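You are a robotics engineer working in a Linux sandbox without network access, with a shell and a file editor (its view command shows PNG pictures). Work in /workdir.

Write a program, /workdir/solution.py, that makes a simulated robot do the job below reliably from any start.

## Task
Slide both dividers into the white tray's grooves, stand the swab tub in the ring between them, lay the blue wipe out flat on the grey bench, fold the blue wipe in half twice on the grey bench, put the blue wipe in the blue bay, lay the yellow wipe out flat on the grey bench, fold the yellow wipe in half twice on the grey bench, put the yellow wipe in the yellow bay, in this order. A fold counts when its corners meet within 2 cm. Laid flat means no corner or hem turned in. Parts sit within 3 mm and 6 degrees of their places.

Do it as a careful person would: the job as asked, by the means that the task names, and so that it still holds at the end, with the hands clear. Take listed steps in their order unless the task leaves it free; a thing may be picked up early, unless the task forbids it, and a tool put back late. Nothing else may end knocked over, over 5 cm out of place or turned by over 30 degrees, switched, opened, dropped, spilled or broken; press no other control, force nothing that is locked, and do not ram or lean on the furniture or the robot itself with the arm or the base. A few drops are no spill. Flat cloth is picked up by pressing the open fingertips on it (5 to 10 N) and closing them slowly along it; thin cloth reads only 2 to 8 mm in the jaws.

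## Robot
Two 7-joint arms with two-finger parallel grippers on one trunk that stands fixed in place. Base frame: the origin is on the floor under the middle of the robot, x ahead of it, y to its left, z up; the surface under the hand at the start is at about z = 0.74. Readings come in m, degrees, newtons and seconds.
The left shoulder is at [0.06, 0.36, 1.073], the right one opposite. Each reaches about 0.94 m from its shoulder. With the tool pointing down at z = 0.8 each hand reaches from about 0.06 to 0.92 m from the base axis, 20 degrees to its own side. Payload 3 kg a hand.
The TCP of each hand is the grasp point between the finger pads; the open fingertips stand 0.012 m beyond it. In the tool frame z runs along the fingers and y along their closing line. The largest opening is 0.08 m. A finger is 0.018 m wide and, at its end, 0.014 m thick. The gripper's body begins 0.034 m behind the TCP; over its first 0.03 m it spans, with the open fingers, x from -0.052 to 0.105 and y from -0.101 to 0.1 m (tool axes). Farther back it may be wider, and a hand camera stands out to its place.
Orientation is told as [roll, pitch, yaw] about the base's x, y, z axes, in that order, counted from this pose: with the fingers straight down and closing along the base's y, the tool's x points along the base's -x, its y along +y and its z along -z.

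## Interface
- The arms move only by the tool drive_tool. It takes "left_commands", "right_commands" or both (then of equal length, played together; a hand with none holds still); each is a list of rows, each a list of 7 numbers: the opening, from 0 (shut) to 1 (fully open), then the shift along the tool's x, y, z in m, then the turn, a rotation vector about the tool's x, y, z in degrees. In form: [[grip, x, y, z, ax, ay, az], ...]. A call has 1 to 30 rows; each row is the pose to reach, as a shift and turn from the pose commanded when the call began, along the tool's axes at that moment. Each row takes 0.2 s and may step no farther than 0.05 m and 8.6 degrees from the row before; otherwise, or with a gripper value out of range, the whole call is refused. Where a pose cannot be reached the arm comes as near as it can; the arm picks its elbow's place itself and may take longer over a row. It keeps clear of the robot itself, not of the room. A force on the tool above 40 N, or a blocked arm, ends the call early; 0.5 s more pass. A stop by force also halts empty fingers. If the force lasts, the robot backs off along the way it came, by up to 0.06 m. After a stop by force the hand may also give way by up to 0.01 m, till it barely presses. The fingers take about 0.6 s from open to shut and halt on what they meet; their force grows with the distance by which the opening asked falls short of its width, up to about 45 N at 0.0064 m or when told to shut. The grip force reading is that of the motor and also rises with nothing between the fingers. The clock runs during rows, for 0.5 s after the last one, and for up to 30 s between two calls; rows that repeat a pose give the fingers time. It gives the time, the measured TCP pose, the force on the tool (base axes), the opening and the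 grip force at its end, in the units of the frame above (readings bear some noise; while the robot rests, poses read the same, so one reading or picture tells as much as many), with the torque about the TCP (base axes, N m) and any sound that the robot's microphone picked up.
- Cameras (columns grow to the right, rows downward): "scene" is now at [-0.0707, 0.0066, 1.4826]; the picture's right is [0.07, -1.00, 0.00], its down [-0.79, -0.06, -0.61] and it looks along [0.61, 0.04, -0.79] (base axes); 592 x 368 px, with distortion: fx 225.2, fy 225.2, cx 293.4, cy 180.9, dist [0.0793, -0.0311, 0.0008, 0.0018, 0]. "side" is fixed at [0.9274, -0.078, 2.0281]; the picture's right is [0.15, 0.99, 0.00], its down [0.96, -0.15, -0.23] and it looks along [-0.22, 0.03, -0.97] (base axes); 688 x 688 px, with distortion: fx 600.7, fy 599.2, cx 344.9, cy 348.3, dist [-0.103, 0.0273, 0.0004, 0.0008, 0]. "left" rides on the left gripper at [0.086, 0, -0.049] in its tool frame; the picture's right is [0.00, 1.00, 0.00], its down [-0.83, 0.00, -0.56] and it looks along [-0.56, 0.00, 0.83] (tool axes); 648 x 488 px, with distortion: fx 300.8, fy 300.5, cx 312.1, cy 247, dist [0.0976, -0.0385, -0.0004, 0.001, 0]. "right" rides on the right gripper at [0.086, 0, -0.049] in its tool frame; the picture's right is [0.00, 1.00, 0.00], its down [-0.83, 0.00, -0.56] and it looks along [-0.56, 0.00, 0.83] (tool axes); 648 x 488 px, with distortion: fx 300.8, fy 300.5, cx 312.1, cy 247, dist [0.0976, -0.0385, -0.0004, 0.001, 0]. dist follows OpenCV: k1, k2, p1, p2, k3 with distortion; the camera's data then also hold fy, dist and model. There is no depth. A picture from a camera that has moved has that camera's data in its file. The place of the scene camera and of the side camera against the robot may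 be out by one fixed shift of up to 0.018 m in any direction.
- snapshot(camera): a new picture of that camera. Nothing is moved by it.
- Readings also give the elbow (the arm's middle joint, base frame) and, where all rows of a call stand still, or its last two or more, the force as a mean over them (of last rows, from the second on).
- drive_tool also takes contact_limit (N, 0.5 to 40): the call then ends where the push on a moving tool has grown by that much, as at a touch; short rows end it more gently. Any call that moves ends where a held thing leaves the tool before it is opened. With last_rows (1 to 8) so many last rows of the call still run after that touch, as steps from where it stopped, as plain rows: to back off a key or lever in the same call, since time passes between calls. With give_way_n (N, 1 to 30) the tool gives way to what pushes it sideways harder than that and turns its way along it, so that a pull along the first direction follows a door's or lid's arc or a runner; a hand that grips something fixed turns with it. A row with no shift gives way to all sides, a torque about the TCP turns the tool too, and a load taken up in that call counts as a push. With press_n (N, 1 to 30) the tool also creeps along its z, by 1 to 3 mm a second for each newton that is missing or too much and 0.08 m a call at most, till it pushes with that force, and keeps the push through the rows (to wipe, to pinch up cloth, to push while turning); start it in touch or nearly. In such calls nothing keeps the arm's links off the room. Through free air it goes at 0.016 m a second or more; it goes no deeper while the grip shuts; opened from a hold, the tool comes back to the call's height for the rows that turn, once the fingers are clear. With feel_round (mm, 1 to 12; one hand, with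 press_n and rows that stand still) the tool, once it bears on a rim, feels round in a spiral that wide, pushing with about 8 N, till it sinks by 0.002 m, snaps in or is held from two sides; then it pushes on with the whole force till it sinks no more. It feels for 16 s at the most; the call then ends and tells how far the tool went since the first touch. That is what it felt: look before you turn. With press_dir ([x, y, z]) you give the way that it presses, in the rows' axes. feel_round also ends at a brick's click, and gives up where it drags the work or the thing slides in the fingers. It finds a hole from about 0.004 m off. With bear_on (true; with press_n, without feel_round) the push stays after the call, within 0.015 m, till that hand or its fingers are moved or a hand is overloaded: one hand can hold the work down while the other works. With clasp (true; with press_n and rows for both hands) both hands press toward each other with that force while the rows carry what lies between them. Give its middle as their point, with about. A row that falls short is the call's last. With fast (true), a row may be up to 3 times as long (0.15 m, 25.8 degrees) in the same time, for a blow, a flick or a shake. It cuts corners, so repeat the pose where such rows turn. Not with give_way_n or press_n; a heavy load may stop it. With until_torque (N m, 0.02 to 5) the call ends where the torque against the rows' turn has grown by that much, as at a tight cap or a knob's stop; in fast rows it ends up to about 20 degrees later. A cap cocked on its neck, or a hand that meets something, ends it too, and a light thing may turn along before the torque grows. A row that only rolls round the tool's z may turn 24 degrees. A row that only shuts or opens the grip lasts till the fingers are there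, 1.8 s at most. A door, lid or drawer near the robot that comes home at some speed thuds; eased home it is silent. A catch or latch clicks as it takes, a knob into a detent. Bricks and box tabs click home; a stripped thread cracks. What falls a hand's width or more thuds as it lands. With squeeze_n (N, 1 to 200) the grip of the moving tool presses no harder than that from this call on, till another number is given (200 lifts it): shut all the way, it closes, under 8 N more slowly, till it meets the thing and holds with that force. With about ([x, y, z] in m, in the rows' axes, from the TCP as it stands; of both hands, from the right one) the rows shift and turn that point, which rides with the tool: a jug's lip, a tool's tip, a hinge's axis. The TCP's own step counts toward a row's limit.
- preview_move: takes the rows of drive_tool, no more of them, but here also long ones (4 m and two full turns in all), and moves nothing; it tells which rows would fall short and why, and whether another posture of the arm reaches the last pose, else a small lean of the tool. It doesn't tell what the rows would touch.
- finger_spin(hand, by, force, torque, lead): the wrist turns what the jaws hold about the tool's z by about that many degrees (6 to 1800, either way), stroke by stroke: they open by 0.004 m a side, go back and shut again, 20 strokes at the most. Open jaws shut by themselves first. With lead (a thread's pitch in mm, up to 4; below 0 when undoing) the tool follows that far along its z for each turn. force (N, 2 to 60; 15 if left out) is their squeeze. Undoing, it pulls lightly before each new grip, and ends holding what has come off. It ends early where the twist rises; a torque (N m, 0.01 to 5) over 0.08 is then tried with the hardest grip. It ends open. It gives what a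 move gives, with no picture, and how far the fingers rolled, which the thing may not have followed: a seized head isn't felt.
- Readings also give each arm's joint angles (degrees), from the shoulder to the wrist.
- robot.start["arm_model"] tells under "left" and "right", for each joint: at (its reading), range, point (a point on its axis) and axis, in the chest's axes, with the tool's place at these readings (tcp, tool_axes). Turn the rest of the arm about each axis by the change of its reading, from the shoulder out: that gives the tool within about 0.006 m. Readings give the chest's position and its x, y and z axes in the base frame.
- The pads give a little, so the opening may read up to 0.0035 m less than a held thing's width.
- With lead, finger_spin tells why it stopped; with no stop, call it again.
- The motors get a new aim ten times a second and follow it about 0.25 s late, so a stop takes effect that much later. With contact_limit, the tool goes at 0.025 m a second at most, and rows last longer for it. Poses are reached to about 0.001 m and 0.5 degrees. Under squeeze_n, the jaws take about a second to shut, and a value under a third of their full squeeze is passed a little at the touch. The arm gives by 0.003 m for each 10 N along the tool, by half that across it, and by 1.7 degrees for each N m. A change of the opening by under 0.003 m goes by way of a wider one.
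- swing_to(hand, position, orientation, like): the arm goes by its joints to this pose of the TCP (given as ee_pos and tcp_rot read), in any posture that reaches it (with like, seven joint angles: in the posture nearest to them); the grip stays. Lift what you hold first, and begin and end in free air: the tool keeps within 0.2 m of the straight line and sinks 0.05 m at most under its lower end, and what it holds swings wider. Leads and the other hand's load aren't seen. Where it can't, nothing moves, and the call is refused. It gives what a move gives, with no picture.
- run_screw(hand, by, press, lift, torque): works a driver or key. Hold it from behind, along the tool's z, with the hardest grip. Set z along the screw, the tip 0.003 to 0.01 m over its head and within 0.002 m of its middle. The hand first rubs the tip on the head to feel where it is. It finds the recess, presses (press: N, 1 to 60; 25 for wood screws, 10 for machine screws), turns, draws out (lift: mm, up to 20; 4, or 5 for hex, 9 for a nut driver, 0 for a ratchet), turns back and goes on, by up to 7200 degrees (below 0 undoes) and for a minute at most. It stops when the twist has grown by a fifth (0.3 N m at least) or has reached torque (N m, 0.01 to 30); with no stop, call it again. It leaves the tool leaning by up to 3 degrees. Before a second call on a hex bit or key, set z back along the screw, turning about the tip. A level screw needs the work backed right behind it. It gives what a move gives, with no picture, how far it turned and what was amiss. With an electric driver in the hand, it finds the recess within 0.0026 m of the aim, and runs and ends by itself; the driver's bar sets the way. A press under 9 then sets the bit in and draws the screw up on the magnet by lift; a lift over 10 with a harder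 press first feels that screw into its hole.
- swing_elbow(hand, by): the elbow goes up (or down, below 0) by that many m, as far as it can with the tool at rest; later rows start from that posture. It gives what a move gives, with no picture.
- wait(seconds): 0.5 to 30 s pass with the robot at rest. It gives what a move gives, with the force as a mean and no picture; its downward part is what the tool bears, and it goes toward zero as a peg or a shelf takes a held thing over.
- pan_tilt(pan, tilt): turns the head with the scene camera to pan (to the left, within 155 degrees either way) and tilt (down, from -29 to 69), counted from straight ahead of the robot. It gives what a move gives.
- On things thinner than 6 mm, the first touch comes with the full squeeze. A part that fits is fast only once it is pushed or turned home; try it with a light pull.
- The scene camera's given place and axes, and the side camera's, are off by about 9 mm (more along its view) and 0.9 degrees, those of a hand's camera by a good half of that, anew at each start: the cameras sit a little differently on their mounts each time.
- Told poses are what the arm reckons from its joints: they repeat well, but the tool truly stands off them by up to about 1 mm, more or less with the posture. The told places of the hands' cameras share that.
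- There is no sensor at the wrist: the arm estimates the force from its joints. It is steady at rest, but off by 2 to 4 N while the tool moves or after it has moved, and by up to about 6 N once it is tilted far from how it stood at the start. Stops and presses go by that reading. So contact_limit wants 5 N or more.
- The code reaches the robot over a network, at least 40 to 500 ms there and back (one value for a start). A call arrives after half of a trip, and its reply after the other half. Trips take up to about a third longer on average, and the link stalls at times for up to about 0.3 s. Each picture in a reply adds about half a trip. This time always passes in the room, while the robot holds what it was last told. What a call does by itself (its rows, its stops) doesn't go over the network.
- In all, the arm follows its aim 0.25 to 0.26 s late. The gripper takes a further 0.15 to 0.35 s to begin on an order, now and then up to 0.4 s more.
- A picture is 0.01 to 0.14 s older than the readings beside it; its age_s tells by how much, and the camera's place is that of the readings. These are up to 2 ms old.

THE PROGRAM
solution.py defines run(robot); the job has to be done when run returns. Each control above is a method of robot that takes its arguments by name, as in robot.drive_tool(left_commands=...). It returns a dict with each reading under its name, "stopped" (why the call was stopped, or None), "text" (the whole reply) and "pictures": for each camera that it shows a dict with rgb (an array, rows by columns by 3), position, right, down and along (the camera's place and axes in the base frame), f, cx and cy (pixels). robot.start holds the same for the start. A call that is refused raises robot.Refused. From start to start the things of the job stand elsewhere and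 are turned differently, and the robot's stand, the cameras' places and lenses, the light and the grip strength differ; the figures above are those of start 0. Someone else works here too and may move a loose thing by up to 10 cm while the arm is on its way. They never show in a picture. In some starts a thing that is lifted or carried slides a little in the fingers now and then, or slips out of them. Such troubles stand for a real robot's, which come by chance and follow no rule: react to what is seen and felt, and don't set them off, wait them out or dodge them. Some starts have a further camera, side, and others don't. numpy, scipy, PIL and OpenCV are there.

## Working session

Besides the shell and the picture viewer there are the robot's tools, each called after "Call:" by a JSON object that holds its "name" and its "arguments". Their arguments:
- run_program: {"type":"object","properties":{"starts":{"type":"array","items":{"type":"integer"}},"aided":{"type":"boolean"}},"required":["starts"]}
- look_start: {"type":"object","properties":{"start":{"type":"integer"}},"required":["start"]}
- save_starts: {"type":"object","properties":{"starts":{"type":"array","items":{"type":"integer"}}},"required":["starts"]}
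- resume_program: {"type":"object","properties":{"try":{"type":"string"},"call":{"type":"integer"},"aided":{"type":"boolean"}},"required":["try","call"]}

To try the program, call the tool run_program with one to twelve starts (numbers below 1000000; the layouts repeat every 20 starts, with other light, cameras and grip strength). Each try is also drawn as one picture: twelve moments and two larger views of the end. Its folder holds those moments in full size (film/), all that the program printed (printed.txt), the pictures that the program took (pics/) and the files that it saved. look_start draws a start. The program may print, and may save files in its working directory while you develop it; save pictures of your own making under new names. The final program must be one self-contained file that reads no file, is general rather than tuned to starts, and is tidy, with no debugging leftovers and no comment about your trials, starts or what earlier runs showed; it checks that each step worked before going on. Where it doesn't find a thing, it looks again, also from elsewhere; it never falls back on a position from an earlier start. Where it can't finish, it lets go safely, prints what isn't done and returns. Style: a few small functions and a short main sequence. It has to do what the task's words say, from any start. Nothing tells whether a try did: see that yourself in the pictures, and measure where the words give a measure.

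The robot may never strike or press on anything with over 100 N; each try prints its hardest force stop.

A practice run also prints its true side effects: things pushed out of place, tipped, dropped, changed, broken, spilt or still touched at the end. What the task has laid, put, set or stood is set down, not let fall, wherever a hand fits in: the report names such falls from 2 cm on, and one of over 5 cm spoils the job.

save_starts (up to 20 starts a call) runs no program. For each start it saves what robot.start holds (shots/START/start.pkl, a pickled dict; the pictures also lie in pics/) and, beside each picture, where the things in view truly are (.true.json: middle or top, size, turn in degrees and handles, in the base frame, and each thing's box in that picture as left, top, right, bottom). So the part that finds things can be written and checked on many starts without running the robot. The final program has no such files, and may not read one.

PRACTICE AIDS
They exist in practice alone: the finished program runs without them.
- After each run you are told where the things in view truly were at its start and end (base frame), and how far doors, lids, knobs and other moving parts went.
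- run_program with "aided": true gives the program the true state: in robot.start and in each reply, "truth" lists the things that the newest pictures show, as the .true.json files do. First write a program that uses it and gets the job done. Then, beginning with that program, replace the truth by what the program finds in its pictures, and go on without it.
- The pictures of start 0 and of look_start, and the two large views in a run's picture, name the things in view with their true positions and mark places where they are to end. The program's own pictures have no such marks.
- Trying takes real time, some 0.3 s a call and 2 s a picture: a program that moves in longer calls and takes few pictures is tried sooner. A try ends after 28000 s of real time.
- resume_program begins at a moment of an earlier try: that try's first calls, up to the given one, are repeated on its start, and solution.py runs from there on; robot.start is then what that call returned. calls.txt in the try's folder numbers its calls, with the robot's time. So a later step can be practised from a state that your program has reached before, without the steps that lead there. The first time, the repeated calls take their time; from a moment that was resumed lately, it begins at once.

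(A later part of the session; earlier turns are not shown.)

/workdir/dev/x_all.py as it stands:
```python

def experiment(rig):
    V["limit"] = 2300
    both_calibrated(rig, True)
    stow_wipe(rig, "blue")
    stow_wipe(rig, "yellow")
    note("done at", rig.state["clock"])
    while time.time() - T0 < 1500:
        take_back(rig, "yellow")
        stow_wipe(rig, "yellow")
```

```bash
cd /workdir; ls; wc -l src/*; cat mk.sh mkfinal.sh; cat src/a_core.py
```

```text
__pycache__
dev
flat.sh
mk.sh
mkfinal.sh
pics
runs
seen.sh
sh.sh
shots
solution.py
src
src_v1
src_v2
src_v3
src_v4
src_v5
src_v6
src_v7
src_v8
src_v9
start0
tr.sh
v
  311 src/a_core.py
  280 src/b_parts.py
  106 src/c_see.py
  286 src/d_cloth.py
  186 src/e_fold.py
   30 src/f_main.py
 1199 total
#!/bin/bash
cd /workdir; cat src/[a-y]_*.py dev/harness.py $(for f in "$@"; do echo dev/$f; done) > solution.py; python3 -m py_compile solution.py; date
#!/bin/bash
cd /workdir; cat src/[a-y]_*.py | grep -v "# DEV" > solution.py; python3 -m py_compile solution.py; python3 -m pyflakes solution.py 2>/dev/null; wc -l solution.py; date
"""Stocks a cleaning-kit tray: two dividers, a swab tub and two folded wipes."""
from itertools import product

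import cv2
import numpy as np
from scipy.ndimage import gaussian_filter1d, minimum_filter1d
from scipy.optimize import least_squares
from scipy.spatial import ConvexHull
from scipy.spatial.transform import Rotation

HANDS = ("left", "right")
SIDE = {"left": 1, "right": -1}
SHOULDER = {hand: np.array([0.06, 0.36 * SIDE[hand], 1.073]) for hand in HANDS}
UP = np.array([0.0, 0.0, 1.0])
BENCH = 0.74            # height of the bench top
FINGERTIP = 0.012       # fingertips beyond the TCP
OPEN = 0.08             # largest opening of a hand


class Failed(Exception):
    """A step that could not be done."""


# ---------------------------------------------------------------- geometry

def unit(v):
    return np.asarray(v, float) / (np.linalg.norm(v, axis=-1, keepdims=True) + 1e-12)


def gap(a, b):
    return np.linalg.norm(np.asarray(a)[..., :2] - np.asarray(b)[..., :2], axis=-1)


def heading(v):
    return np.degrees(np.arctan2(v[1], v[0]))


def way(angle):
    return np.array([np.cos(np.radians(angle)), np.sin(np.radians(angle)), 0.0])


def wrap(angle, period=360):
    return (angle + period / 2) % period - period / 2


def at_height(p, z):
    return np.array([p[0], p[1], z], float)


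def frame(position, yaw=0.0, pitch=0.0, roll=0.0):
    pose = np.eye(4)
    pose[:3, :3] = Rotation.from_euler("xyz", [roll, pitch, yaw], degrees=True).as_matrix()
    pose[:3, 3] = position
    return pose


FINGERS_DOWN = np.diag([-1.0, 1.0, -1.0, 1.0])


def tool(position, yaw=0.0, pitch=0.0, roll=0.0):
    """A pose of the TCP; with no angles its fingers point down and close along y."""
    return frame(position, yaw, pitch, roll) @ FINGERS_DOWN


def shifted(pose, by):
    return frame(by) @ pose


def nudged(pose, by):
    """The pose shifted and turned (rotation vector) in its own axes."""
    change = frame(by[:3])
    change[:3, :3] = Rotation.from_rotvec(by[3:]).as_matrix()
    return pose @ change


def placed(pose, points):
    return np.asarray(points, float) @ pose[:3, :3].T + pose[:3, 3]


def box(xs, ys, zs):
    return np.array(list(product(xs, ys, zs)), float)


def disc(radius, z=0.0, count=32):
    turn = np.linspace(0, 2 * np.pi, count, endpoint=False)
    return np.c_[radius * np.cos(turn), radius * np.sin(turn), np.full(count, z)]


# ---------------------------------------------------------------- pictures

CONTRAST = {"blue": (-1, 0, 1), "yellow": (0.5, 0.5, -1), "red": (1, -1, 0), "green": (-0.5, 1, -0.5)}


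class View:
    """A picture with its camera; fix is the error of the camera's told pose."""

    def __init__(self, picture, fix):
        self.lens = np.array([[picture["f"], 0, picture["cx"]],
                              [0, picture.get("fy", picture["f"]), picture["cy"]], [0, 0, 1.0]])
        self.dist = np.asarray(picture.get("dist", np.zeros(5)), float)
        self.told = frame(picture["position"])
        axes = np.array([picture["right"], picture["down"], picture["along"]], float).T
        self.told[:3, :3] = Rotation.from_matrix(axes).as_matrix()
        self.pose = nudged(self.told, fix)
        rgb = np.asarray(picture["rgb"], np.float32) + 8
        ratios = (rgb / rgb[..., 1:2])[::4, ::4].reshape(-1, 3)
        greys = ratios[np.ptp(ratios, axis=1) < 0.25]
        self.rgb = rgb / np.median(greys if len(greys) else ratios, axis=0)

    def rays(self, pixels):
        flat = cv2.undistortPointsIter(np.asarray(pixels, float).reshape(-1, 1, 2), self.lens,
                                       self.dist, None, None, (3, 30, 1e-6))[:, 0]
        return np.c_[flat, np.ones(len(flat))]

    def on_plane(self, pixels, z):
        eye, ways = self.pose[:3, 3], self.rays(pixels) @ self.pose[:3, :3].T
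        return eye + ways * ((z - eye[2]) / np.minimum(ways[:, 2:], -0.05))

    def pixels(self, points):
        seen = placed(np.linalg.inv(self.pose), points)
        x, y = np.moveaxis(seen[..., :2] / np.maximum(seen[..., 2:], 1e-3), -1, 0)
        k1, k2, p1, p2, k3 = self.dist
        r = np.minimum(x * x + y * y, 2.5)
        bend = 1 + r * (k1 + r * (k2 + r * k3))
        bent = np.stack([x * bend + 2 * p1 * x * y + p2 * (r + 2 * x * x),
                         y * bend + 2 * p2 * x * y + p1 * (r + 2 * y * y)], -1)
        return bent * np.diag(self.lens)[:2] + self.lens[:2, 2]

    def mask(self, colour):
        light = np.log(cv2.GaussianBlur(self.rgb, (0, 0), 0.8))
        red, blue = light[..., 0] - light[..., 1], light[..., 2] - light[..., 1]
        return {"blue": (blue - red > 0.18) & (blue > 0.02) & (red < -0.04),
                "yellow": (blue < -0.2) & (red > -0.04) & (red < -blue),
                "red": red - np.abs(blue) > 0.22,
                "green": (red < -0.22) & (blue < -0.1)}[colour]

    def cover(self, colour):
        """How much of each pixel the colour fills, from 0 to 1."""
        tint = cv2.GaussianBlur(self.rgb @ np.float32(CONTRAST[colour]) / self.rgb.sum(2), (0, 0), 0.8)
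        mask = self.mask(colour)
        full = np.median(tint[mask]) if mask.any() else 1.0
        return np.float32(np.clip(tint / full, 0, 1) * cv2.dilate(np.uint8(mask), np.ones((3, 3))))

    def blobs(self, colour, least=12):
        """The connected patches of a colour as masks, the largest first."""
        _, labels, stats, _ = cv2.connectedComponentsWithStats(self.mask(colour).astype(np.uint8))
        order = 1 + np.argsort(-stats[1:, cv2.CC_STAT_AREA])
        return [labels == k for k in order[:12] if stats[k, cv2.CC_STAT_AREA] >= least]

    def middle(self, blob, z):
        return self.on_plane(np.argwhere(blob).mean(0)[::-1], z)[0]

    def area(self, blob, z):
        return cv2.contourArea(np.float32(self.on_plane(outline(blob), z)[:, :2]))

    def edge(self, blob, colour):
        """Rays through the outline of a patch, to a fraction of a pixel."""
        rim = outline(blob)
        along = unit(np.roll(rim, -3, 0) - np.roll(rim, 3, 0))
        outward = np.c_[-along[:, 1], along[:, 0]]
        probes = (rim[:, None] + np.linspace(-3, 3, 25)[:, None] * outward[:, None]).astype(np.float32)
        profile = cv2.remap(self.rgb @ np.float32(CONTRAST[colour]), probes, None, cv2.INTER_LINEAR)
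        profile -= profile[:, -3:].mean(1, keepdims=True)
        step = np.maximum(profile[:, :3].mean(1), 1e-3)
        offset = np.clip(profile / step[:, None], 0, 1).sum(1) / 4 - 3.125
        keep = (rim > 4).all(1) & (rim < np.array(blob.shape[::-1]) - 5).all(1) & (step > np.median(step) / 2)
        return self.rays(rim + offset[:, None] * outward)[keep][::2]


def outline(mask):
    contours = cv2.findContours(mask.astype(np.uint8), cv2.RETR_EXTERNAL, cv2.CHAIN_APPROX_NONE)[0]
    return max(contours, key=cv2.contourArea)[:, 0].astype(float)


def misfit(camera, rays, solids):
    """By how many pixels each ray passes outside the silhouette of convex solids."""
    gaps = []
    for solid in solids:
        seen = placed(np.linalg.inv(camera), solid)
        sides = ConvexHull(seen[:, :2] / np.maximum(seen[:, 2:], 0.01), qhull_options="QJ").equations
        gaps.append((rays @ sides.T).max(1))
    return 300 * np.min(gaps, axis=0)


def solve(residuals, spread):
    """Robust fit of parameters expected within spread of zero; gives them and the share that fits."""
    spread = np.asarray(spread, float)
    x = np.ones(len(spread))
    for scale in (8.0, 2.0, 0.7):
        x = least_squares(lambda x: np.r_[residuals((x - 1) * spread), x - 1], x, loss="cauchy",
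                          f_scale=scale, diff_step=1e-4, max_nfev=15, ftol=1e-4).x
    return (x - 1) * spread, np.mean(np.abs(residuals((x - 1) * spread)) < 1.5)


# ---------------------------------------------------------------- the robot

class Rig:
    """The robot, moved by poses in the base frame, with what it has learnt of its cameras and of the tray."""

    def __init__(self, robot):
        self.robot = robot
        self.state = robot.start
        self.fix = {camera: np.zeros(6) for camera in HANDS + ("scene",)}
        self.tray = None
        self.opening = {hand: min(self.width(hand), OPEN) for hand in HANDS}

    def pose(self, hand):
        roll, pitch, yaw = self.state[hand + "_tcp_rot"]
        return tool(self.state[hand + "_ee_pos"], yaw, pitch, roll)

    def place(self, hand):
        return self.pose(hand)[:3, 3]

    def width(self, hand):
        return self.state[hand + "_gripper_width"]

    def force(self, hand):
        return np.array(self.state[hand + "_force"])

    def look(self, camera):
        return View(self.robot.snapshot(camera=camera)["pictures"][camera], self.fix[camera])

    def follow(self, *stations, step=0.04, **options):
        """Leads the hands through stations, each a pose for every hand; gives why it stopped early, if it did."""
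        marks = {hand: np.array([coordinates(hand, pose) for pose in [self.pose(hand), *(s[hand] for s in stations)]])
                 for hand in stations[0]}
        legs = np.abs(np.diff(list(marks.values()), axis=1))
        counts = np.maximum(np.linalg.norm(legs[..., :3], axis=2) / step, legs[..., 3:].sum(2) / 8.4)
        ends = np.r_[0, np.cumsum(np.maximum(1, np.ceil(counts.max(0))))]
        rows = {hand: [tool(c[:3], *c[3:]) for c in
                       np.transpose([np.interp(np.arange(ends[-1] + 1), ends, m) for m in marks[hand].T])]
                for hand in marks}
        for first in range(0, int(ends[-1]), 30):
            commands = {hand + "_commands": [row(self.opening[hand], poses[first], pose)
                                             for pose in poses[first + 1:first + 31]]
                        for hand, poses in rows.items()}
            self.state = self.robot.drive_tool(**commands, **options)
            if self.state["stopped"]:
                break
        return self.state["stopped"]

    def move(self, hand, *poses, **options):
        return self.follow(*({hand: pose} for pose in poses), **options)

    def grip(self, hands, opening, rows=1, **options):
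        """Brings the fingers of the hands to an opening, over so many rows."""
        commands = {}
        for hand in hands:
            widths = np.linspace(self.opening[hand], opening, rows + 1)[1:]
            commands[hand + "_commands"] = [row(width, np.eye(4), np.eye(4)) for width in widths]
            self.opening[hand] = opening
        self.state = self.robot.drive_tool(**commands, **options)

    def gather(self, hands, step, rise=0.0):
        """Shuts the fingers slowly and without pauses, rising toward the end; gives why it stopped early, if it did."""
        rows = max(2, int(max(map(self.width, hands)) / step))
        self.state = self.robot.drive_tool(**{
            hand + "_commands": [row(width, self.pose(hand), shifted(self.pose(hand), [0, 0.0002 * (k % 2), np.interp(width, V.get("span", (0.012, 0.028)), (rise, 0))]))
                                 for k, width in enumerate(np.linspace(self.width(hand), 0, rows + 1))][1:] for hand in hands})
        self.opening.update(dict.fromkeys(hands, 0.0))
        return self.state["stopped"]

    def travel(self, hand, pose, clear=0.15):
        """Goes to a pose by way of a height that is clear of the things on the bench."""
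        ends = [self.pose(hand), pose]
        over = [shifted(end, UP * max(0.0, BENCH + clear - end[2, 3])) for end in ends]
        stopped = self.move(hand, *over, pose)
        return not stopped and np.linalg.norm(self.place(hand) - pose[:3, 3]) < 0.006


def coordinates(hand, pose):
    """Position, yaw, pitch and roll of a tool pose, the yaw within the wrist's range."""
    roll, pitch, yaw = Rotation.from_matrix((pose @ FINGERS_DOWN)[:3, :3]).as_euler("xyz", degrees=True)
    middle = -55 * SIDE[hand]
    return np.r_[pose[:3, 3], middle + wrap(yaw - middle), pitch, roll]


def row(opening, start, pose):
    change = np.linalg.inv(start) @ pose
    turn = Rotation.from_matrix(change[:3, :3]).as_rotvec(degrees=True)
    return np.r_[np.clip(opening / OPEN, 0, 1), change[:3, 3], turn].tolist()


def viewpoint(target, distance, yaw, pitch, slant=34):
    """The tool pose whose camera sees the target from that far, at a slant to the fingers."""
    return tool(target, yaw, pitch) @ frame([-0.086, 0, 0.049], 0, -slant) @ frame([0, 0, -distance], 0, slant)


def stretch(hand, pose):
    """Distance from the shoulder to the wrist; the arm is straight at 0.72."""
    axis = pose[:3, 2]
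    arm = pose[:3, 3] - 0.207 * axis - SHOULDER[hand]
    return np.linalg.norm(arm - 0.088 * unit(arm - (arm @ axis) * axis))


def reaching(hand, position, yaw, rise=0.1):
    """The most upright tool pose at a position from which the hand can still rise."""
    for lean in range(0, 55, 5):
        pose = tool(position, yaw, -lean)
        if max(stretch(hand, pose), stretch(hand, shifted(pose, rise * UP))) < 0.69 + lean / 2000:
            break
    return pose


def overlook(hand, target, distance):
    """The steepest pose in reach that shows the target in the part of the picture that the fingers leave free."""
    for pitch in np.arange(np.interp(gap(target, SHOULDER[hand]), (0.36, 0.48), (40, 20)), -35, -5):
        pose = viewpoint(target, distance, heading(target - SHOULDER[hand]), pitch, 22)
        if stretch(hand, pose) < 0.68:
            break
    return pose
```

```bash
cd /workdir; cat src/d_cloth.py
```

```text
# ---------------------------------------------------------------- handling a wipe

TOUCH = BENCH + FINGERTIP + 0.002       # height of the TCP with the fingertips on a wipe
WORK = np.array([0.40, 0.01, BENCH])    # where both arms work freely side by side
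NEAREST = 0.046                         # half the least gap between the two TCPs
GIVE = 0.0003                           # of an arm along its tool, for each newton


def raised(poses, height):
    """The poses with the fingertips that high over a wipe."""
    return {hand: shifted(pose, (TOUCH + height - pose[2, 3]) * UP) for hand, pose in poses.items()}


def abreast(middle, half, facing, height=0.0, lean=0.0, toe=(90, 90)):
    """Both hands back to back, each half from the middle and turned in by its toe."""
    pair = frame(at_height(middle, TOUCH + height), facing)
    return {hand: pair @ tool([0, SIDE[hand] * half, 0], -SIDE[hand] * turn, -lean) for hand, turn in zip(HANDS, toe)}


def carry(rig, *stations, step=0.025):
    """Follows the stations, and goes on where a jolt or a slip stops the move."""
    for _ in range(4):
        start = {hand: rig.pose(hand) for hand in stations[0]}
        if not rig.follow(*stations, step=step):
            return
        hand = next(iter(start))
        places = np.array([station[hand][:3, 3] for station in (start, *stations)])
        off = np.linalg.norm(places - rig.place(hand), axis=1)
        stations = stations[np.argmin(off[:-1] + off[1:] - np.linalg.norm(np.diff(places, axis=0), axis=1)):]
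    raise Failed("an arm is blocked")


def approach(rig, poses, opening, height=0.055):
    """Brings the hands over the poses, keeping low where they come near the trunk."""
    rig.opening.update(dict.fromkeys(poses, opening))
    over = raised(poses, height)
    halfway = {}
    for hand, pose in over.items():
        start, end = coordinates(hand, rig.pose(hand)), coordinates(hand, pose)
        middle = (start + end) / 2
        halfway[hand] = tool(middle[:3] - abs(start[2] - end[2]) / 4 * UP, *middle[3:])
    rig.follow(halfway, over)
    return all(gap(rig.place(hand), pose[:3, 3]) < 0.008 for hand, pose in over.items())


def press(rig, poses, force, under=0.0015):
    """Sets the fingertips down with about that force, told by how far the arms give."""
    rig.follow(raised(poses, 0.018))
    aim = raised(poses, -under)
    if rig.follow(aim, step=0.005):
        aim = {hand: rig.pose(hand) for hand in poses}
    bear_down(rig, {hand: force - (rig.place(hand)[2] - aim[hand][2, 3]) / GIVE for hand in poses})


def bear_down(rig, forces):
    rig.follow({hand: shifted(rig.pose(hand), -GIVE * force * UP) for hand, force in forces.items()})


def lift_off(rig, hands, height=0.05):
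    carry(rig, raised({hand: rig.pose(hand) for hand in hands}, height))


def survey(rig, colour, place=WORK, hand="left", distance=0.41):
    """Looks down on the wipe with one hand's camera, the other hand aside."""
    other = HANDS[hand == "left"]
    if gap(rig.place(other), ASIDE[other][:3, 3]) > 0.02:
        approach(rig, {other: ASIDE[other]}, OPEN, ASIDE[other][2, 3] - TOUCH)
    elsewhere = [(0.62, 0.25), (0.45, 0.05), (0.72, 0.05), (0.5, 0.4)]
    for attempt in range(7):
        pose = overlook(hand, at_height(place, BENCH), distance if place[0] < 0.55 else 0.32)
        approach(rig, {hand: pose}, OPEN, pose[2, 3] - TOUCH)
        try:
            shape = Shape([rig.look(hand)], colour, at_height(place, BENCH), rig.tray)
        except Failed:
            if not elsewhere:
                raise
            place = elsewhere.pop(0)
            continue
        if shape.real.all() or gap(shape.middle, place) < 0.02:
            break
        place = shape.middle
    mark("survey", shape)  # DEV
    return shape


def sides_of(quad):
    return gap(quad, np.roll(quad, -1, 0))


def is_even(shape, folds, slack=0.0):
    """Whether the outline is that of a wipe which lies flat, or is folded corner on corner so many times."""
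    quad = shape.quad()
    sizes = np.sort(sides_of(quad)) / WIPE * np.repeat([(1, 1), (2, 1), (2, 2)][folds], 2)
    strays = max(abs(cv2.pointPolygonTest(np.float32(quad[:, :2]), tuple(point[:2]), True)) for point in shape.rim[::3])
    blunt = gap(quad[:, None], shape.rim).min(1).max()
    if shape.share > 0.85 or folds: mark("    even?", folds, round(shape.share, 3), mm(sides_of(quad)), mm(strays), mm(blunt))  # DEV
    return (sizes.min() > (0.963, 0.93, 0.86)[folds] - slack and sizes.max() < 1.06 + slack and shape.share * 2 ** folds > 0.93
            and strays < 0.008 + slack / 20 and blunt < (0.011 if folds else 0.008) + slack / 12)


def midlines(quad):
    """The two lines that join the middles of opposite sides: across from right to left, and along from near to far."""
    middles = (quad + np.roll(quad, -1, 0)) / 2
    across, along = sorted((middles[::2], middles[1::2]), key=lambda line: abs(unit(line[0] - line[1])[0]))
    return across[across[:, 1].argsort()], along[along[:, 0].argsort()]


def drag(rig, grab, yaw, opening, *path):
    """Presses the left fingertips on the wipe and slides it along a path of places, each with a turn."""
    poses = {"left": tool(grab, yaw)}
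    approach(rig, poses, opening, 0.07)
    press(rig, poses, 5)
    z = rig.place("left")[2]
    carry(rig, *({"left": tool(at_height(goal, z), yaw + turn)} for goal, turn in path), step=0.02)
    lift_off(rig, poses, 0.07)


def slide(rig, grab, turn):
    """Turns the wipe as a whole and brings it to the work place."""
    yaw = (heading(grab - SHOULDER["left"]) + heading(WORK - SHOULDER["left"]) - turn) / 2
    drag(rig, grab, yaw, OPEN, (WORK, turn))
    mark("slide", round(turn), round(gap(grab, WORK), 2))  # DEV


def fetch(rig, shape):
    """Slides the wipe to the work place, first toward the robot and so clear of the other wipe."""
    grab = shape.inside(shape.middle + 0.3 * way(-120), 0.018)
    yaw = heading(grab + WORK - 2 * SHOULDER["left"])
    drag(rig, grab, yaw, 0.015, ((0.46, max(grab[1], 0.03)), 0), (WORK - [0.06, 0.08, 0], 0))
    mark("fetch")  # DEV


def swing(shape, grab, turn):
    """The path on which a drag turns the wipe about its middle at the work place."""
    return [(placed(frame(WORK, part), grab - shape.middle), part) for part in np.linspace(0, turn, 4)[1:]]


def scrape(rig, shape, outward):
    """Slides one side of the wipe over the bench's edge and back, which hangs and scrapes its folds out."""
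    depth, opening = (0.04, 0.05) if shape.share > 0.6 else (0.025, 0.02)
    grab, turn = shape.inside(shape.middle - 0.06 * way(outward), depth), wrap(180 - outward)
    path = swing(shape, grab, turn)
    y = path[-1][0][1]
    drag(rig, grab, -55 - turn / 2, opening, *path, ((EDGE + 0.04, y), turn), ((WORK[0] + 0.06, y), turn))
    mark("scrape", round(outward))  # DEV


def skew(shape):
    """The ends of the wipe's shorter diagonal, the left one first, and by how much it is shorter."""
    short, long = sorted((shape.tips()[k::2] for k in (0, 1)), key=lambda ends: gap(*ends))
    return short[np.argsort(-short[:, 1])], gap(*long) - gap(*short)


def astride(ends, inset):
    """A pose for each hand on a diagonal, inside its end, and the way from the right to the left one."""
    along = unit(ends[0] - ends[1])
    return {hand: tool(end - SIDE[hand] * inset * along, heading(end - SHOULDER[hand]), -10) for hand, end in zip(HANDS, ends)}, along


def apart(poses, by):
    return {hand: shifted(pose, SIDE[hand] * by) for hand, pose in poses.items()}


def square_up(rig, ends, shortfall):
    """Draws the shorter diagonal of the flat wipe out with a fingertip on either end."""
    poses, along = astride(ends, 0.035)
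    approach(rig, poses, 0.0)
    press(rig, poses, 5)
    rig.follow(apart({hand: rig.pose(hand) for hand in HANDS}, (0.001 + shortfall / 1.9) * along), step=0.003)
    lift_off(rig, poses, 0.06)
    mark("square", round(1000 * shortfall))  # DEV


def stroke(rig, shape):
    """Strokes the bluntest corner of the wipe outward while the other hand holds the wipe down."""
    ends = np.roll(shape.quad(), -gap(shape.quad(), shape.tips()).argmax(), 0)[::2]
    hand, other = HANDS if ends[0, 1] > ends[1, 1] else HANDS[::-1]
    poses, along = astride(ends[::SIDE[hand]], 0.055)
    approach(rig, poses, 0.0)
    press(rig, {other: poses[other]}, 5)
    trail(rig, {hand: poses[hand]}, SIDE[hand] * along, (0, 0.02, 0), (0, 0.002, 0), (0.065, 0.002, 0), step=0.006)
    lift_off(rig, poses, 0.06)
    mark("stroke")  # DEV


def pinch(rig, poses, force=8, under=0.0015, step=0.0032, rise=0.0):
    """Presses the open fingertips on the wipe and shuts them along it."""
    press(rig, poses, force, under)
    for _ in range(4):
        if not rig.gather(poses, step, rise):
            break
        bear_down(rig, dict.fromkeys(poses, force))
    rig.grip(poses, 0.0)


def let_go(rig, hands, opening):
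    """Opens the fingers along the wipe, which smooths out the pinch."""
    rig.grip(hands, opening, 2)
    if rig.state["stopped"]:
        rig.grip(hands, opening)


def take_up(rig, poses, opening, least, **style):
    """Pinches the wipe and lifts it a little; lets go again unless each hold reads at least so thick."""
    if not approach(rig, poses, opening):
        mark("unreached")  # DEV
        return False
    pinch(rig, poses, **style)
    rec("shut", widths=np.array(list(map(rig.width, poses))))  # DEV
    if min(map(rig.width, poses)) > least:
        carry(rig, raised(poses, 0.04), step=0.012)
        if min(map(rig.width, poses)) > least:
            return True
        carry(rig, raised(poses, 0), step=0.012)
    mark("missed", np.array(list(map(rig.width, poses))))  # DEV
    let_go(rig, poses, opening)
    lift_off(rig, poses)
    return False


def tilted(pose, toward, angle):
    """The pose with the fingers swung by an angle toward a level direction."""
    return nudged(pose, np.r_[0, 0, 0, np.radians(angle) * np.cross(toward, UP) @ pose[:3, :3]])


def trail(rig, poses, back, *path, step=0.018):
    """Leads the hands along a path: how far back from the poses, how high, and how far the fingers swing back."""
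    carry(rig, *(raised({hand: shifted(tilted(pose, back, tilt), behind * back) for hand, pose in poses.items()}, height)
                 for behind, height, tilt in path), step=step)


def spread(rig, shape, holds):
    """Lifts the wipe by two holds, so that its folds fall open, and trails it down again."""
    begin("two"); rec("pre", shape, holds=holds)  # DEV
    middle, half, facing = holds.mean(0), max(gap(*holds) / 2, NEAREST), heading(holds[1] - holds[0]) + 90
    turn = wrap(4 - facing, 180)
    if abs(turn) > 11 or gap(middle, WORK) > 0.06:
        goal = WORK - 0.04 * way(facing + turn)
        drag(rig, middle, wrap(facing + 55 + turn / 2, 180) - 55 - turn / 2, 0.07, *swing(shape, middle, turn)[:2], (goal, turn))
        middle, facing = goal, facing + turn
    lean = 9 * (half < 0.08)
    if take_up(rig, abreast(middle, half, wrap(facing, 180), lean=lean), 0.032, 0.001):
        poses = abreast(WORK - [0.08, 0, 0], half, 0, lean=lean)
        trail(rig, poses, way(0), (0.11, 0.12, 0), (0.21, 0.25, 0), step=0.025)
        trail(rig, poses, way(0), (0.21, 0.21, 0), (0.135, 0.13, 0), (0.06, 0.055, 0), (0, 0.006, 0), step=0.022)
        let_go(rig, poses, 0.04)
        lift_off(rig, poses, 0.06)
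    carry(rig, abreast(WORK, half + 0.05, 0, 0.07, lean))
    mark("two", RECS[-1].get("shut", {}).get("widths", ""))  # DEV


def lay_flat(rig, colour, place):
    """Brings the wipe to the work place and opens it there, square to the robot; gives its shape."""
    shape = survey(rig, colour, place)
    before, stalls, pulls = shape.share, 0, 0
    for _ in range(45):
        if gap(shape.middle, WORK) > 0.15:
            fetch(rig, shape)
            before = 0
        elif is_even(shape, 0, 0.004 * min(stalls, 5)):
            (right, left), _ = midlines(shape.quad())
            turn, before = 94 - heading(left - right), 0
            if abs(turn) > 11 or gap(shape.middle, WORK) > 0.035:
                slide(rig, shape.middle, turn)
            elif skew(shape)[1] > 0.003 + 0.001 * pulls:
                square_up(rig, *skew(shape))
                pulls += 1
            else:
                return shape
        elif 1 - shape.share < 0.9 * (1 - before):
            scrape(rig, shape, shape.lack())
            before = shape.share
        elif shape.share > 0.93 and stalls % 2:
            stroke(rig, shape)
            stalls += 1
        elif shape.share > 0.8 and stalls % 5 < 4 or not shape.hems():
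            scrape(rig, shape, 90 + wrap(shape.lack(), 90))
            before, stalls = shape.share, stalls + 1
        else:
            hems = shape.hems()
            spread(rig, shape, hems[(0, 0, 1, 0, 2)[stalls % 5] % len(hems)])
            before, stalls = min(shape.share, 0.55), stalls + 1
        shape = survey(rig, colour)
    raise Failed(f"the {colour} wipe would not lie flat")
```

```bash
cd /workdir; cat src/e_fold.py src/f_main.py; cat src/x_all.py
```

```text
# ---------------------------------------------------------------- folding and stowing a wipe

BACK = way(180)
CORNER = 135        # heading of the loose corners of a wipe that has been folded twice
DEPTH = 0.026       # how far behind those corners the hand holds it


def crease(shape, inset):
    """Middle, half length and facing of the line across the wipe on which the hands take it."""
    (right, left), _ = midlines(shape.quad())
    return (left + right) / 2, max(gap(left, right) / 2 - inset, NEAREST), heading(left - right) - 90


def sight(rig, colour, shape, opening, lean):
    """Brings both hands over the wipe and sees it anew from both sides; gives nothing if it has been moved."""
    middle, _, facing = crease(shape, 0)
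    approach(rig, abreast(middle, 0.083, facing, lean=lean), opening, 0.125)
    seen = Shape([rig.look(hand) for hand in HANDS], colour, middle, rig.tray, reach=0.17)
    return seen if gap(seen.quad()[:, None], shape.quad()).min(1).max() < 0.015 else None


def fold(rig, colour, shape, inset, opening, lean=0, **style):
    """Lifts the wipe by its middle line, so that it hangs in half, draws it back up over the bench's edge and
    lowers it; gives the poses over which the hands then hold it, or nothing if they did not get hold of it."""
    n = 1 + (opening > 0.05); begin(f"F{n}", op=opening, **style); rec("far", shape)  # DEV
    shape = sight(rig, colour, shape, opening, lean)
    if shape is None:
        return None
    middle, half, facing = crease(shape, inset)
    pair_up(rec("pre", shape, mid=middle, facing=facing + 180), middle, facing + 180, n)  # DEV
    if not take_up(rig, abreast(middle, half, facing, lean=lean), opening, 0.00175, **style):
        carry(rig, abreast(WORK, 0.1, 0, 0.06, lean))
        return None
    poses = abreast(WORK + [0.08 - 0.65 * half, 0, 0], half, 0, lean=lean)
    over = poses["left"][0, 3] - EDGE + 0.02
    trail(rig, poses, BACK, (0.05, 0.125, 0))
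    rec("hang")  # DEV
    trail(rig, poses, BACK, (0.07, 0.135, 25), (0.13, 0.135, 50), (over, 0.13, 50), (over, 0.083, 50), step=0.025)
    trail(rig, poses, BACK, (over - 0.055, 0.07, 50), (0.13, 0.052, 48), (0.06, 0.045, 44), (0.04, 0.034, 37), (0.02, 0.018, 25))
    return poses


def halve(rig, colour, place):
    """Lays the wipe flat, folds it in half and runs the fingers over the crease; gives its shape."""
    for opening in (0.03, 0.035, 0.035, 0.04):
        poses = fold(rig, colour, lay_flat(rig, colour, place), 0.022, opening)
        if poses:
            trail(rig, poses, BACK, (0.01, 0.006, 0))
            let_go(rig, poses, 0.035)
            trail(rig, poses, BACK, (0.01, 0.003, 0), (-0.03, 0.003, 0), (-0.03, 0.023, 0), (-0.01, 0.06, 0), step=0.01)
            break
        place = WORK
    shape = survey(rig, colour); rec("post", shape); return shape  # DEV
    return survey(rig, colour)


def turn_lengthwise(rig, colour, shape):
    """Turns the halved wipe till its loose edges are to the left; gives its shape, if it is still even."""
    for _ in range(4):
        if not is_even(shape, 1, 0.01):
            break
        across, _ = sorted(midlines(shape.quad()), key=lambda line: gap(*line))
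        facing = wrap(heading(across[1] - across[0]) - 120, 180) + 30
        if -8 < facing < 15 and gap(shape.middle, WORK) < 0.04:
            return shape
        slide(rig, across.mean(0), 4 - facing)
        shape = survey(rig, colour)
    return None


def quarter(rig, colour, shape):
    """Folds the halved wipe in half again, unless the first fold has gone wrong; gives its shape."""
    for _ in range(3):
        shape = turn_lengthwise(rig, colour, shape)
        if shape is None:
            break
        op, V["span"], rise = V["F2"]()  # DEV
        poses = fold(rig, colour, shape, 0.012, op, 9, force=6, rise=rise)
        RECS[-1]["par"]["span"] = V["span"][1]  # DEV
        if poses:
            let_go(rig, poses, 0.035)
            trail(rig, poses, BACK, (-0.015, 0.018, 25), (-0.02, 0.04, 0), (0, 0.06, 0), step=0.01)
            carry(rig, abreast(WORK, 0.1, 0, 0.06, 9))
            shape = survey(rig, colour, WORK, "right", 0.28); rec("post", shape, back=way(180)); return shape  # DEV
            return survey(rig, colour, WORK, "right", 0.28)
        shape = survey(rig, colour)
    return survey(rig, colour)


def take_corner(rig, shape):
    """Shuts the right hand round the four loose corners, which gathers them, and lifts the wipe if it has them all."""
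    quad = shape.quad()
    quad = np.roll(quad, -(quad @ way(CORNER)).argmax(), 0)
    out = unit(unit(quad[0] - quad[1]) + unit(quad[0] - quad[3]))
    behind = (shape.rim @ out).max() + 0.003 - shape.rim @ out
    rec("pre", shape, back=out, over=quad[0] @ out - (shape.rim @ out).max())  # DEV
    for depth in (DEPTH, DEPTH + 0.012):
        poses = {"right": tool(shape.rim[np.abs(behind - depth) < 0.01].mean(0), heading(out))}
        approach(rig, poses, OPEN)
        pinch(rig, poses, 0.5, 0.003, 0.0039)
        rec("shut", widths=np.array([rig.width("right")]), back=out); RECS[-1]["depth"] = depth  # DEV
        if rig.width("right") > 0.0025:
            trail(rig, poses, -out, (0.012, 0.04, 0), (0.06, 0.16, 0))
            return rig.width("right") > 0.001
        let_go(rig, poses, OPEN)
        lift_off(rig, poses)
    return False


def set_down(rig, corner):
    """Lays the folded wipe down with its loose corners at a frame whose x points out over them, and pats them flat."""
    poses, back, floor = {"right": corner @ tool([-DEPTH, 0, 0])}, -corner[:3, 0], corner[2, 3] - BENCH
    trail(rig, poses, back, (0.045, 0.15, 0), (0.04, 0.085, 0), (0.02, 0.045, -12.5), (0, floor + 0.028, -25), (0, floor + 0.02, -25))
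    let_go(rig, poses, 0.035)
    rig.opening["right"] = 0.052
    trail(rig, poses, back, (0, floor + 0.025, -25), *[(0, 0.045, -12.5)] * 3, (0, 0.08, 0), (0.055, 0.08, 0))
    rec("off", back=-back)  # DEV
    rig.grip(poses, 0.0)
    trail(rig, poses, back, *((behind, floor + height, 0) for behind in (0.05, 0.038, 0.026, 0.013, 0, -0.012)
                              for height in (0.034, 0.012, 0.002, 0.002, 0.034)), (-0.012, 0.06, 0), step=0.022)


def neaten(rig, colour, shape):
    """Gathers the corners of the folded wipe and lays it down again while it is a little uneven; gives its shape."""
    for _ in range(3):
        if is_even(shape, 2) or not is_even(shape, 2, 0.15):
            break
        begin("hop")  # DEV
        if take_corner(rig, shape):
            set_down(rig, frame(WORK + [0, 0.035, 0], CORNER))
        shape = survey(rig, colour, WORK + [0.05, -0.02, 0], "right", 0.28)
        rec("post", shape, back=way(CORNER))  # DEV
    return shape


def put_in_bay(rig, colour):
    """Takes the held wipe high over the tray's parts and lays it in its bay; tells whether it lies well there."""
    side, middle = np.sign(BAY[colour]), placed(rig.tray, [0, BAY[colour], 0])
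    corner = rig.tray @ frame([0.06, side * 0.169, 0], side * 45)
    carry(rig, raised({"right": rig.pose("right")}, 0.2), raised({"right": rig.tray @ tool([0, 0.15, 0])}, 0.25),
          raised({"right": corner @ tool([-0.07, 0, 0])}, 0.25))
    if rig.width("right") < 0.001:
        return False
    set_down(rig, corner)
    rig.travel("right", viewpoint(middle, 0.28, 0, 18, 20))
    shape = Shape([rig.look("right")], colour, middle, z=FLOOR + 0.003, reach=0.13)
    rec("post", shape, back=corner[:3, 0])  # DEV
    return is_even(shape, 2, 0.15)


def take_back(rig, colour):
    """Brings a wipe that lies badly in its bay back to the work place."""
    for yaw in (0, 90, 45):
        poses = {"right": rig.tray @ tool([0, BAY[colour], 0], yaw)}
        rig.opening["right"] = 0.06
        rig.travel("right", raised(poses, 0.06)["right"])
        pinch(rig, poses, 8, -0.005)
        if rig.width("right") > 0.001:
            lift_off(rig, poses, 0.33)
            trail(rig, {"right": tool(WORK, 90)}, way(0), (0.1, 0.3, 0), (0.04, 0.1, 0), (-0.04, 0.006, 0), step=0.025)
            let_go(rig, poses, 0.05)
            lift_off(rig, poses, 0.06)
            mark("back")  # DEV
            return
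        lift_off(rig, poses, 0.14)


def stow_wipe(rig, colour):
    """Lays a wipe out, folds it and puts it in its bay; begins anew where a step has gone wrong."""
    found = [middle for middle, _ in spot(rig.look("scene"), colour, BENCH + 0.015, 20) if gap(middle, rig.tray[:3, 3]) > 0.22]
    V["colour"] = colour; V["cycle"] = V.get("cycle", -1) + 1; ev("CYCLE")  # DEV
    for place in found[:1] + [WORK] * 7:
        shape = neaten(rig, colour, quarter(rig, colour, halve(rig, colour, place)))
        if not is_even(shape, 2):
            ev("BAD3")  # DEV
            continue
        follow_tray(rig, list(BAY)[list(BAY).index(colour):])
        begin("bay")  # DEV
        if take_corner(rig, survey(rig, colour, shape.middle, "right", 0.28)):
            if put_in_bay(rig, colour):
                rig.move("right", tool([0.56, -0.36, 0.93]))
                return
            take_back(rig, colour)
    raise Failed(f"the {colour} wipe would not stay folded corner on corner")


# ---------------------------------------------------------------- the job

def stand_clear(rig):
    """Sets down whatever the hands still hold, opens them and lifts them clear."""
    laden = [hand for hand in HANDS if rig.opening[hand] == 0 and rig.width(hand) > 0.001]
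    if laden:
        rig.follow(raised({hand: rig.pose(hand) for hand in laden}, 0.006), contact_limit=7)
        rig.grip(laden, 0.055)
    for hand in HANDS:
        if rig.place(hand)[2] < TOUCH + 0.14:
            rig.follow(raised({hand: rig.pose(hand)}, 0.14))


def run(robot):
    rig = Rig(robot)
    steps = [("find the tray", find_tray),
             ("slide both dividers into their grooves", insert_dividers),
             ("stand the swab tub in its ring", stand_tub),
             ("calibrate the left hand's camera", ready_left),
             ("lay out, fold and stow the blue wipe", lambda rig: stow_wipe(rig, "blue")),
             ("lay out, fold and stow the yellow wipe", lambda rig: stow_wipe(rig, "yellow"))]
    try:
        while steps:
            steps[0][1](rig)
            steps.pop(0)
    except (Failed, robot.Refused) as problem:
        print(f"Stopped: {problem}. Not done: {'; '.join(name for name, _ in steps)}.")
    stand_clear(rig)cat: src/x_all.py: No such file or directory
```

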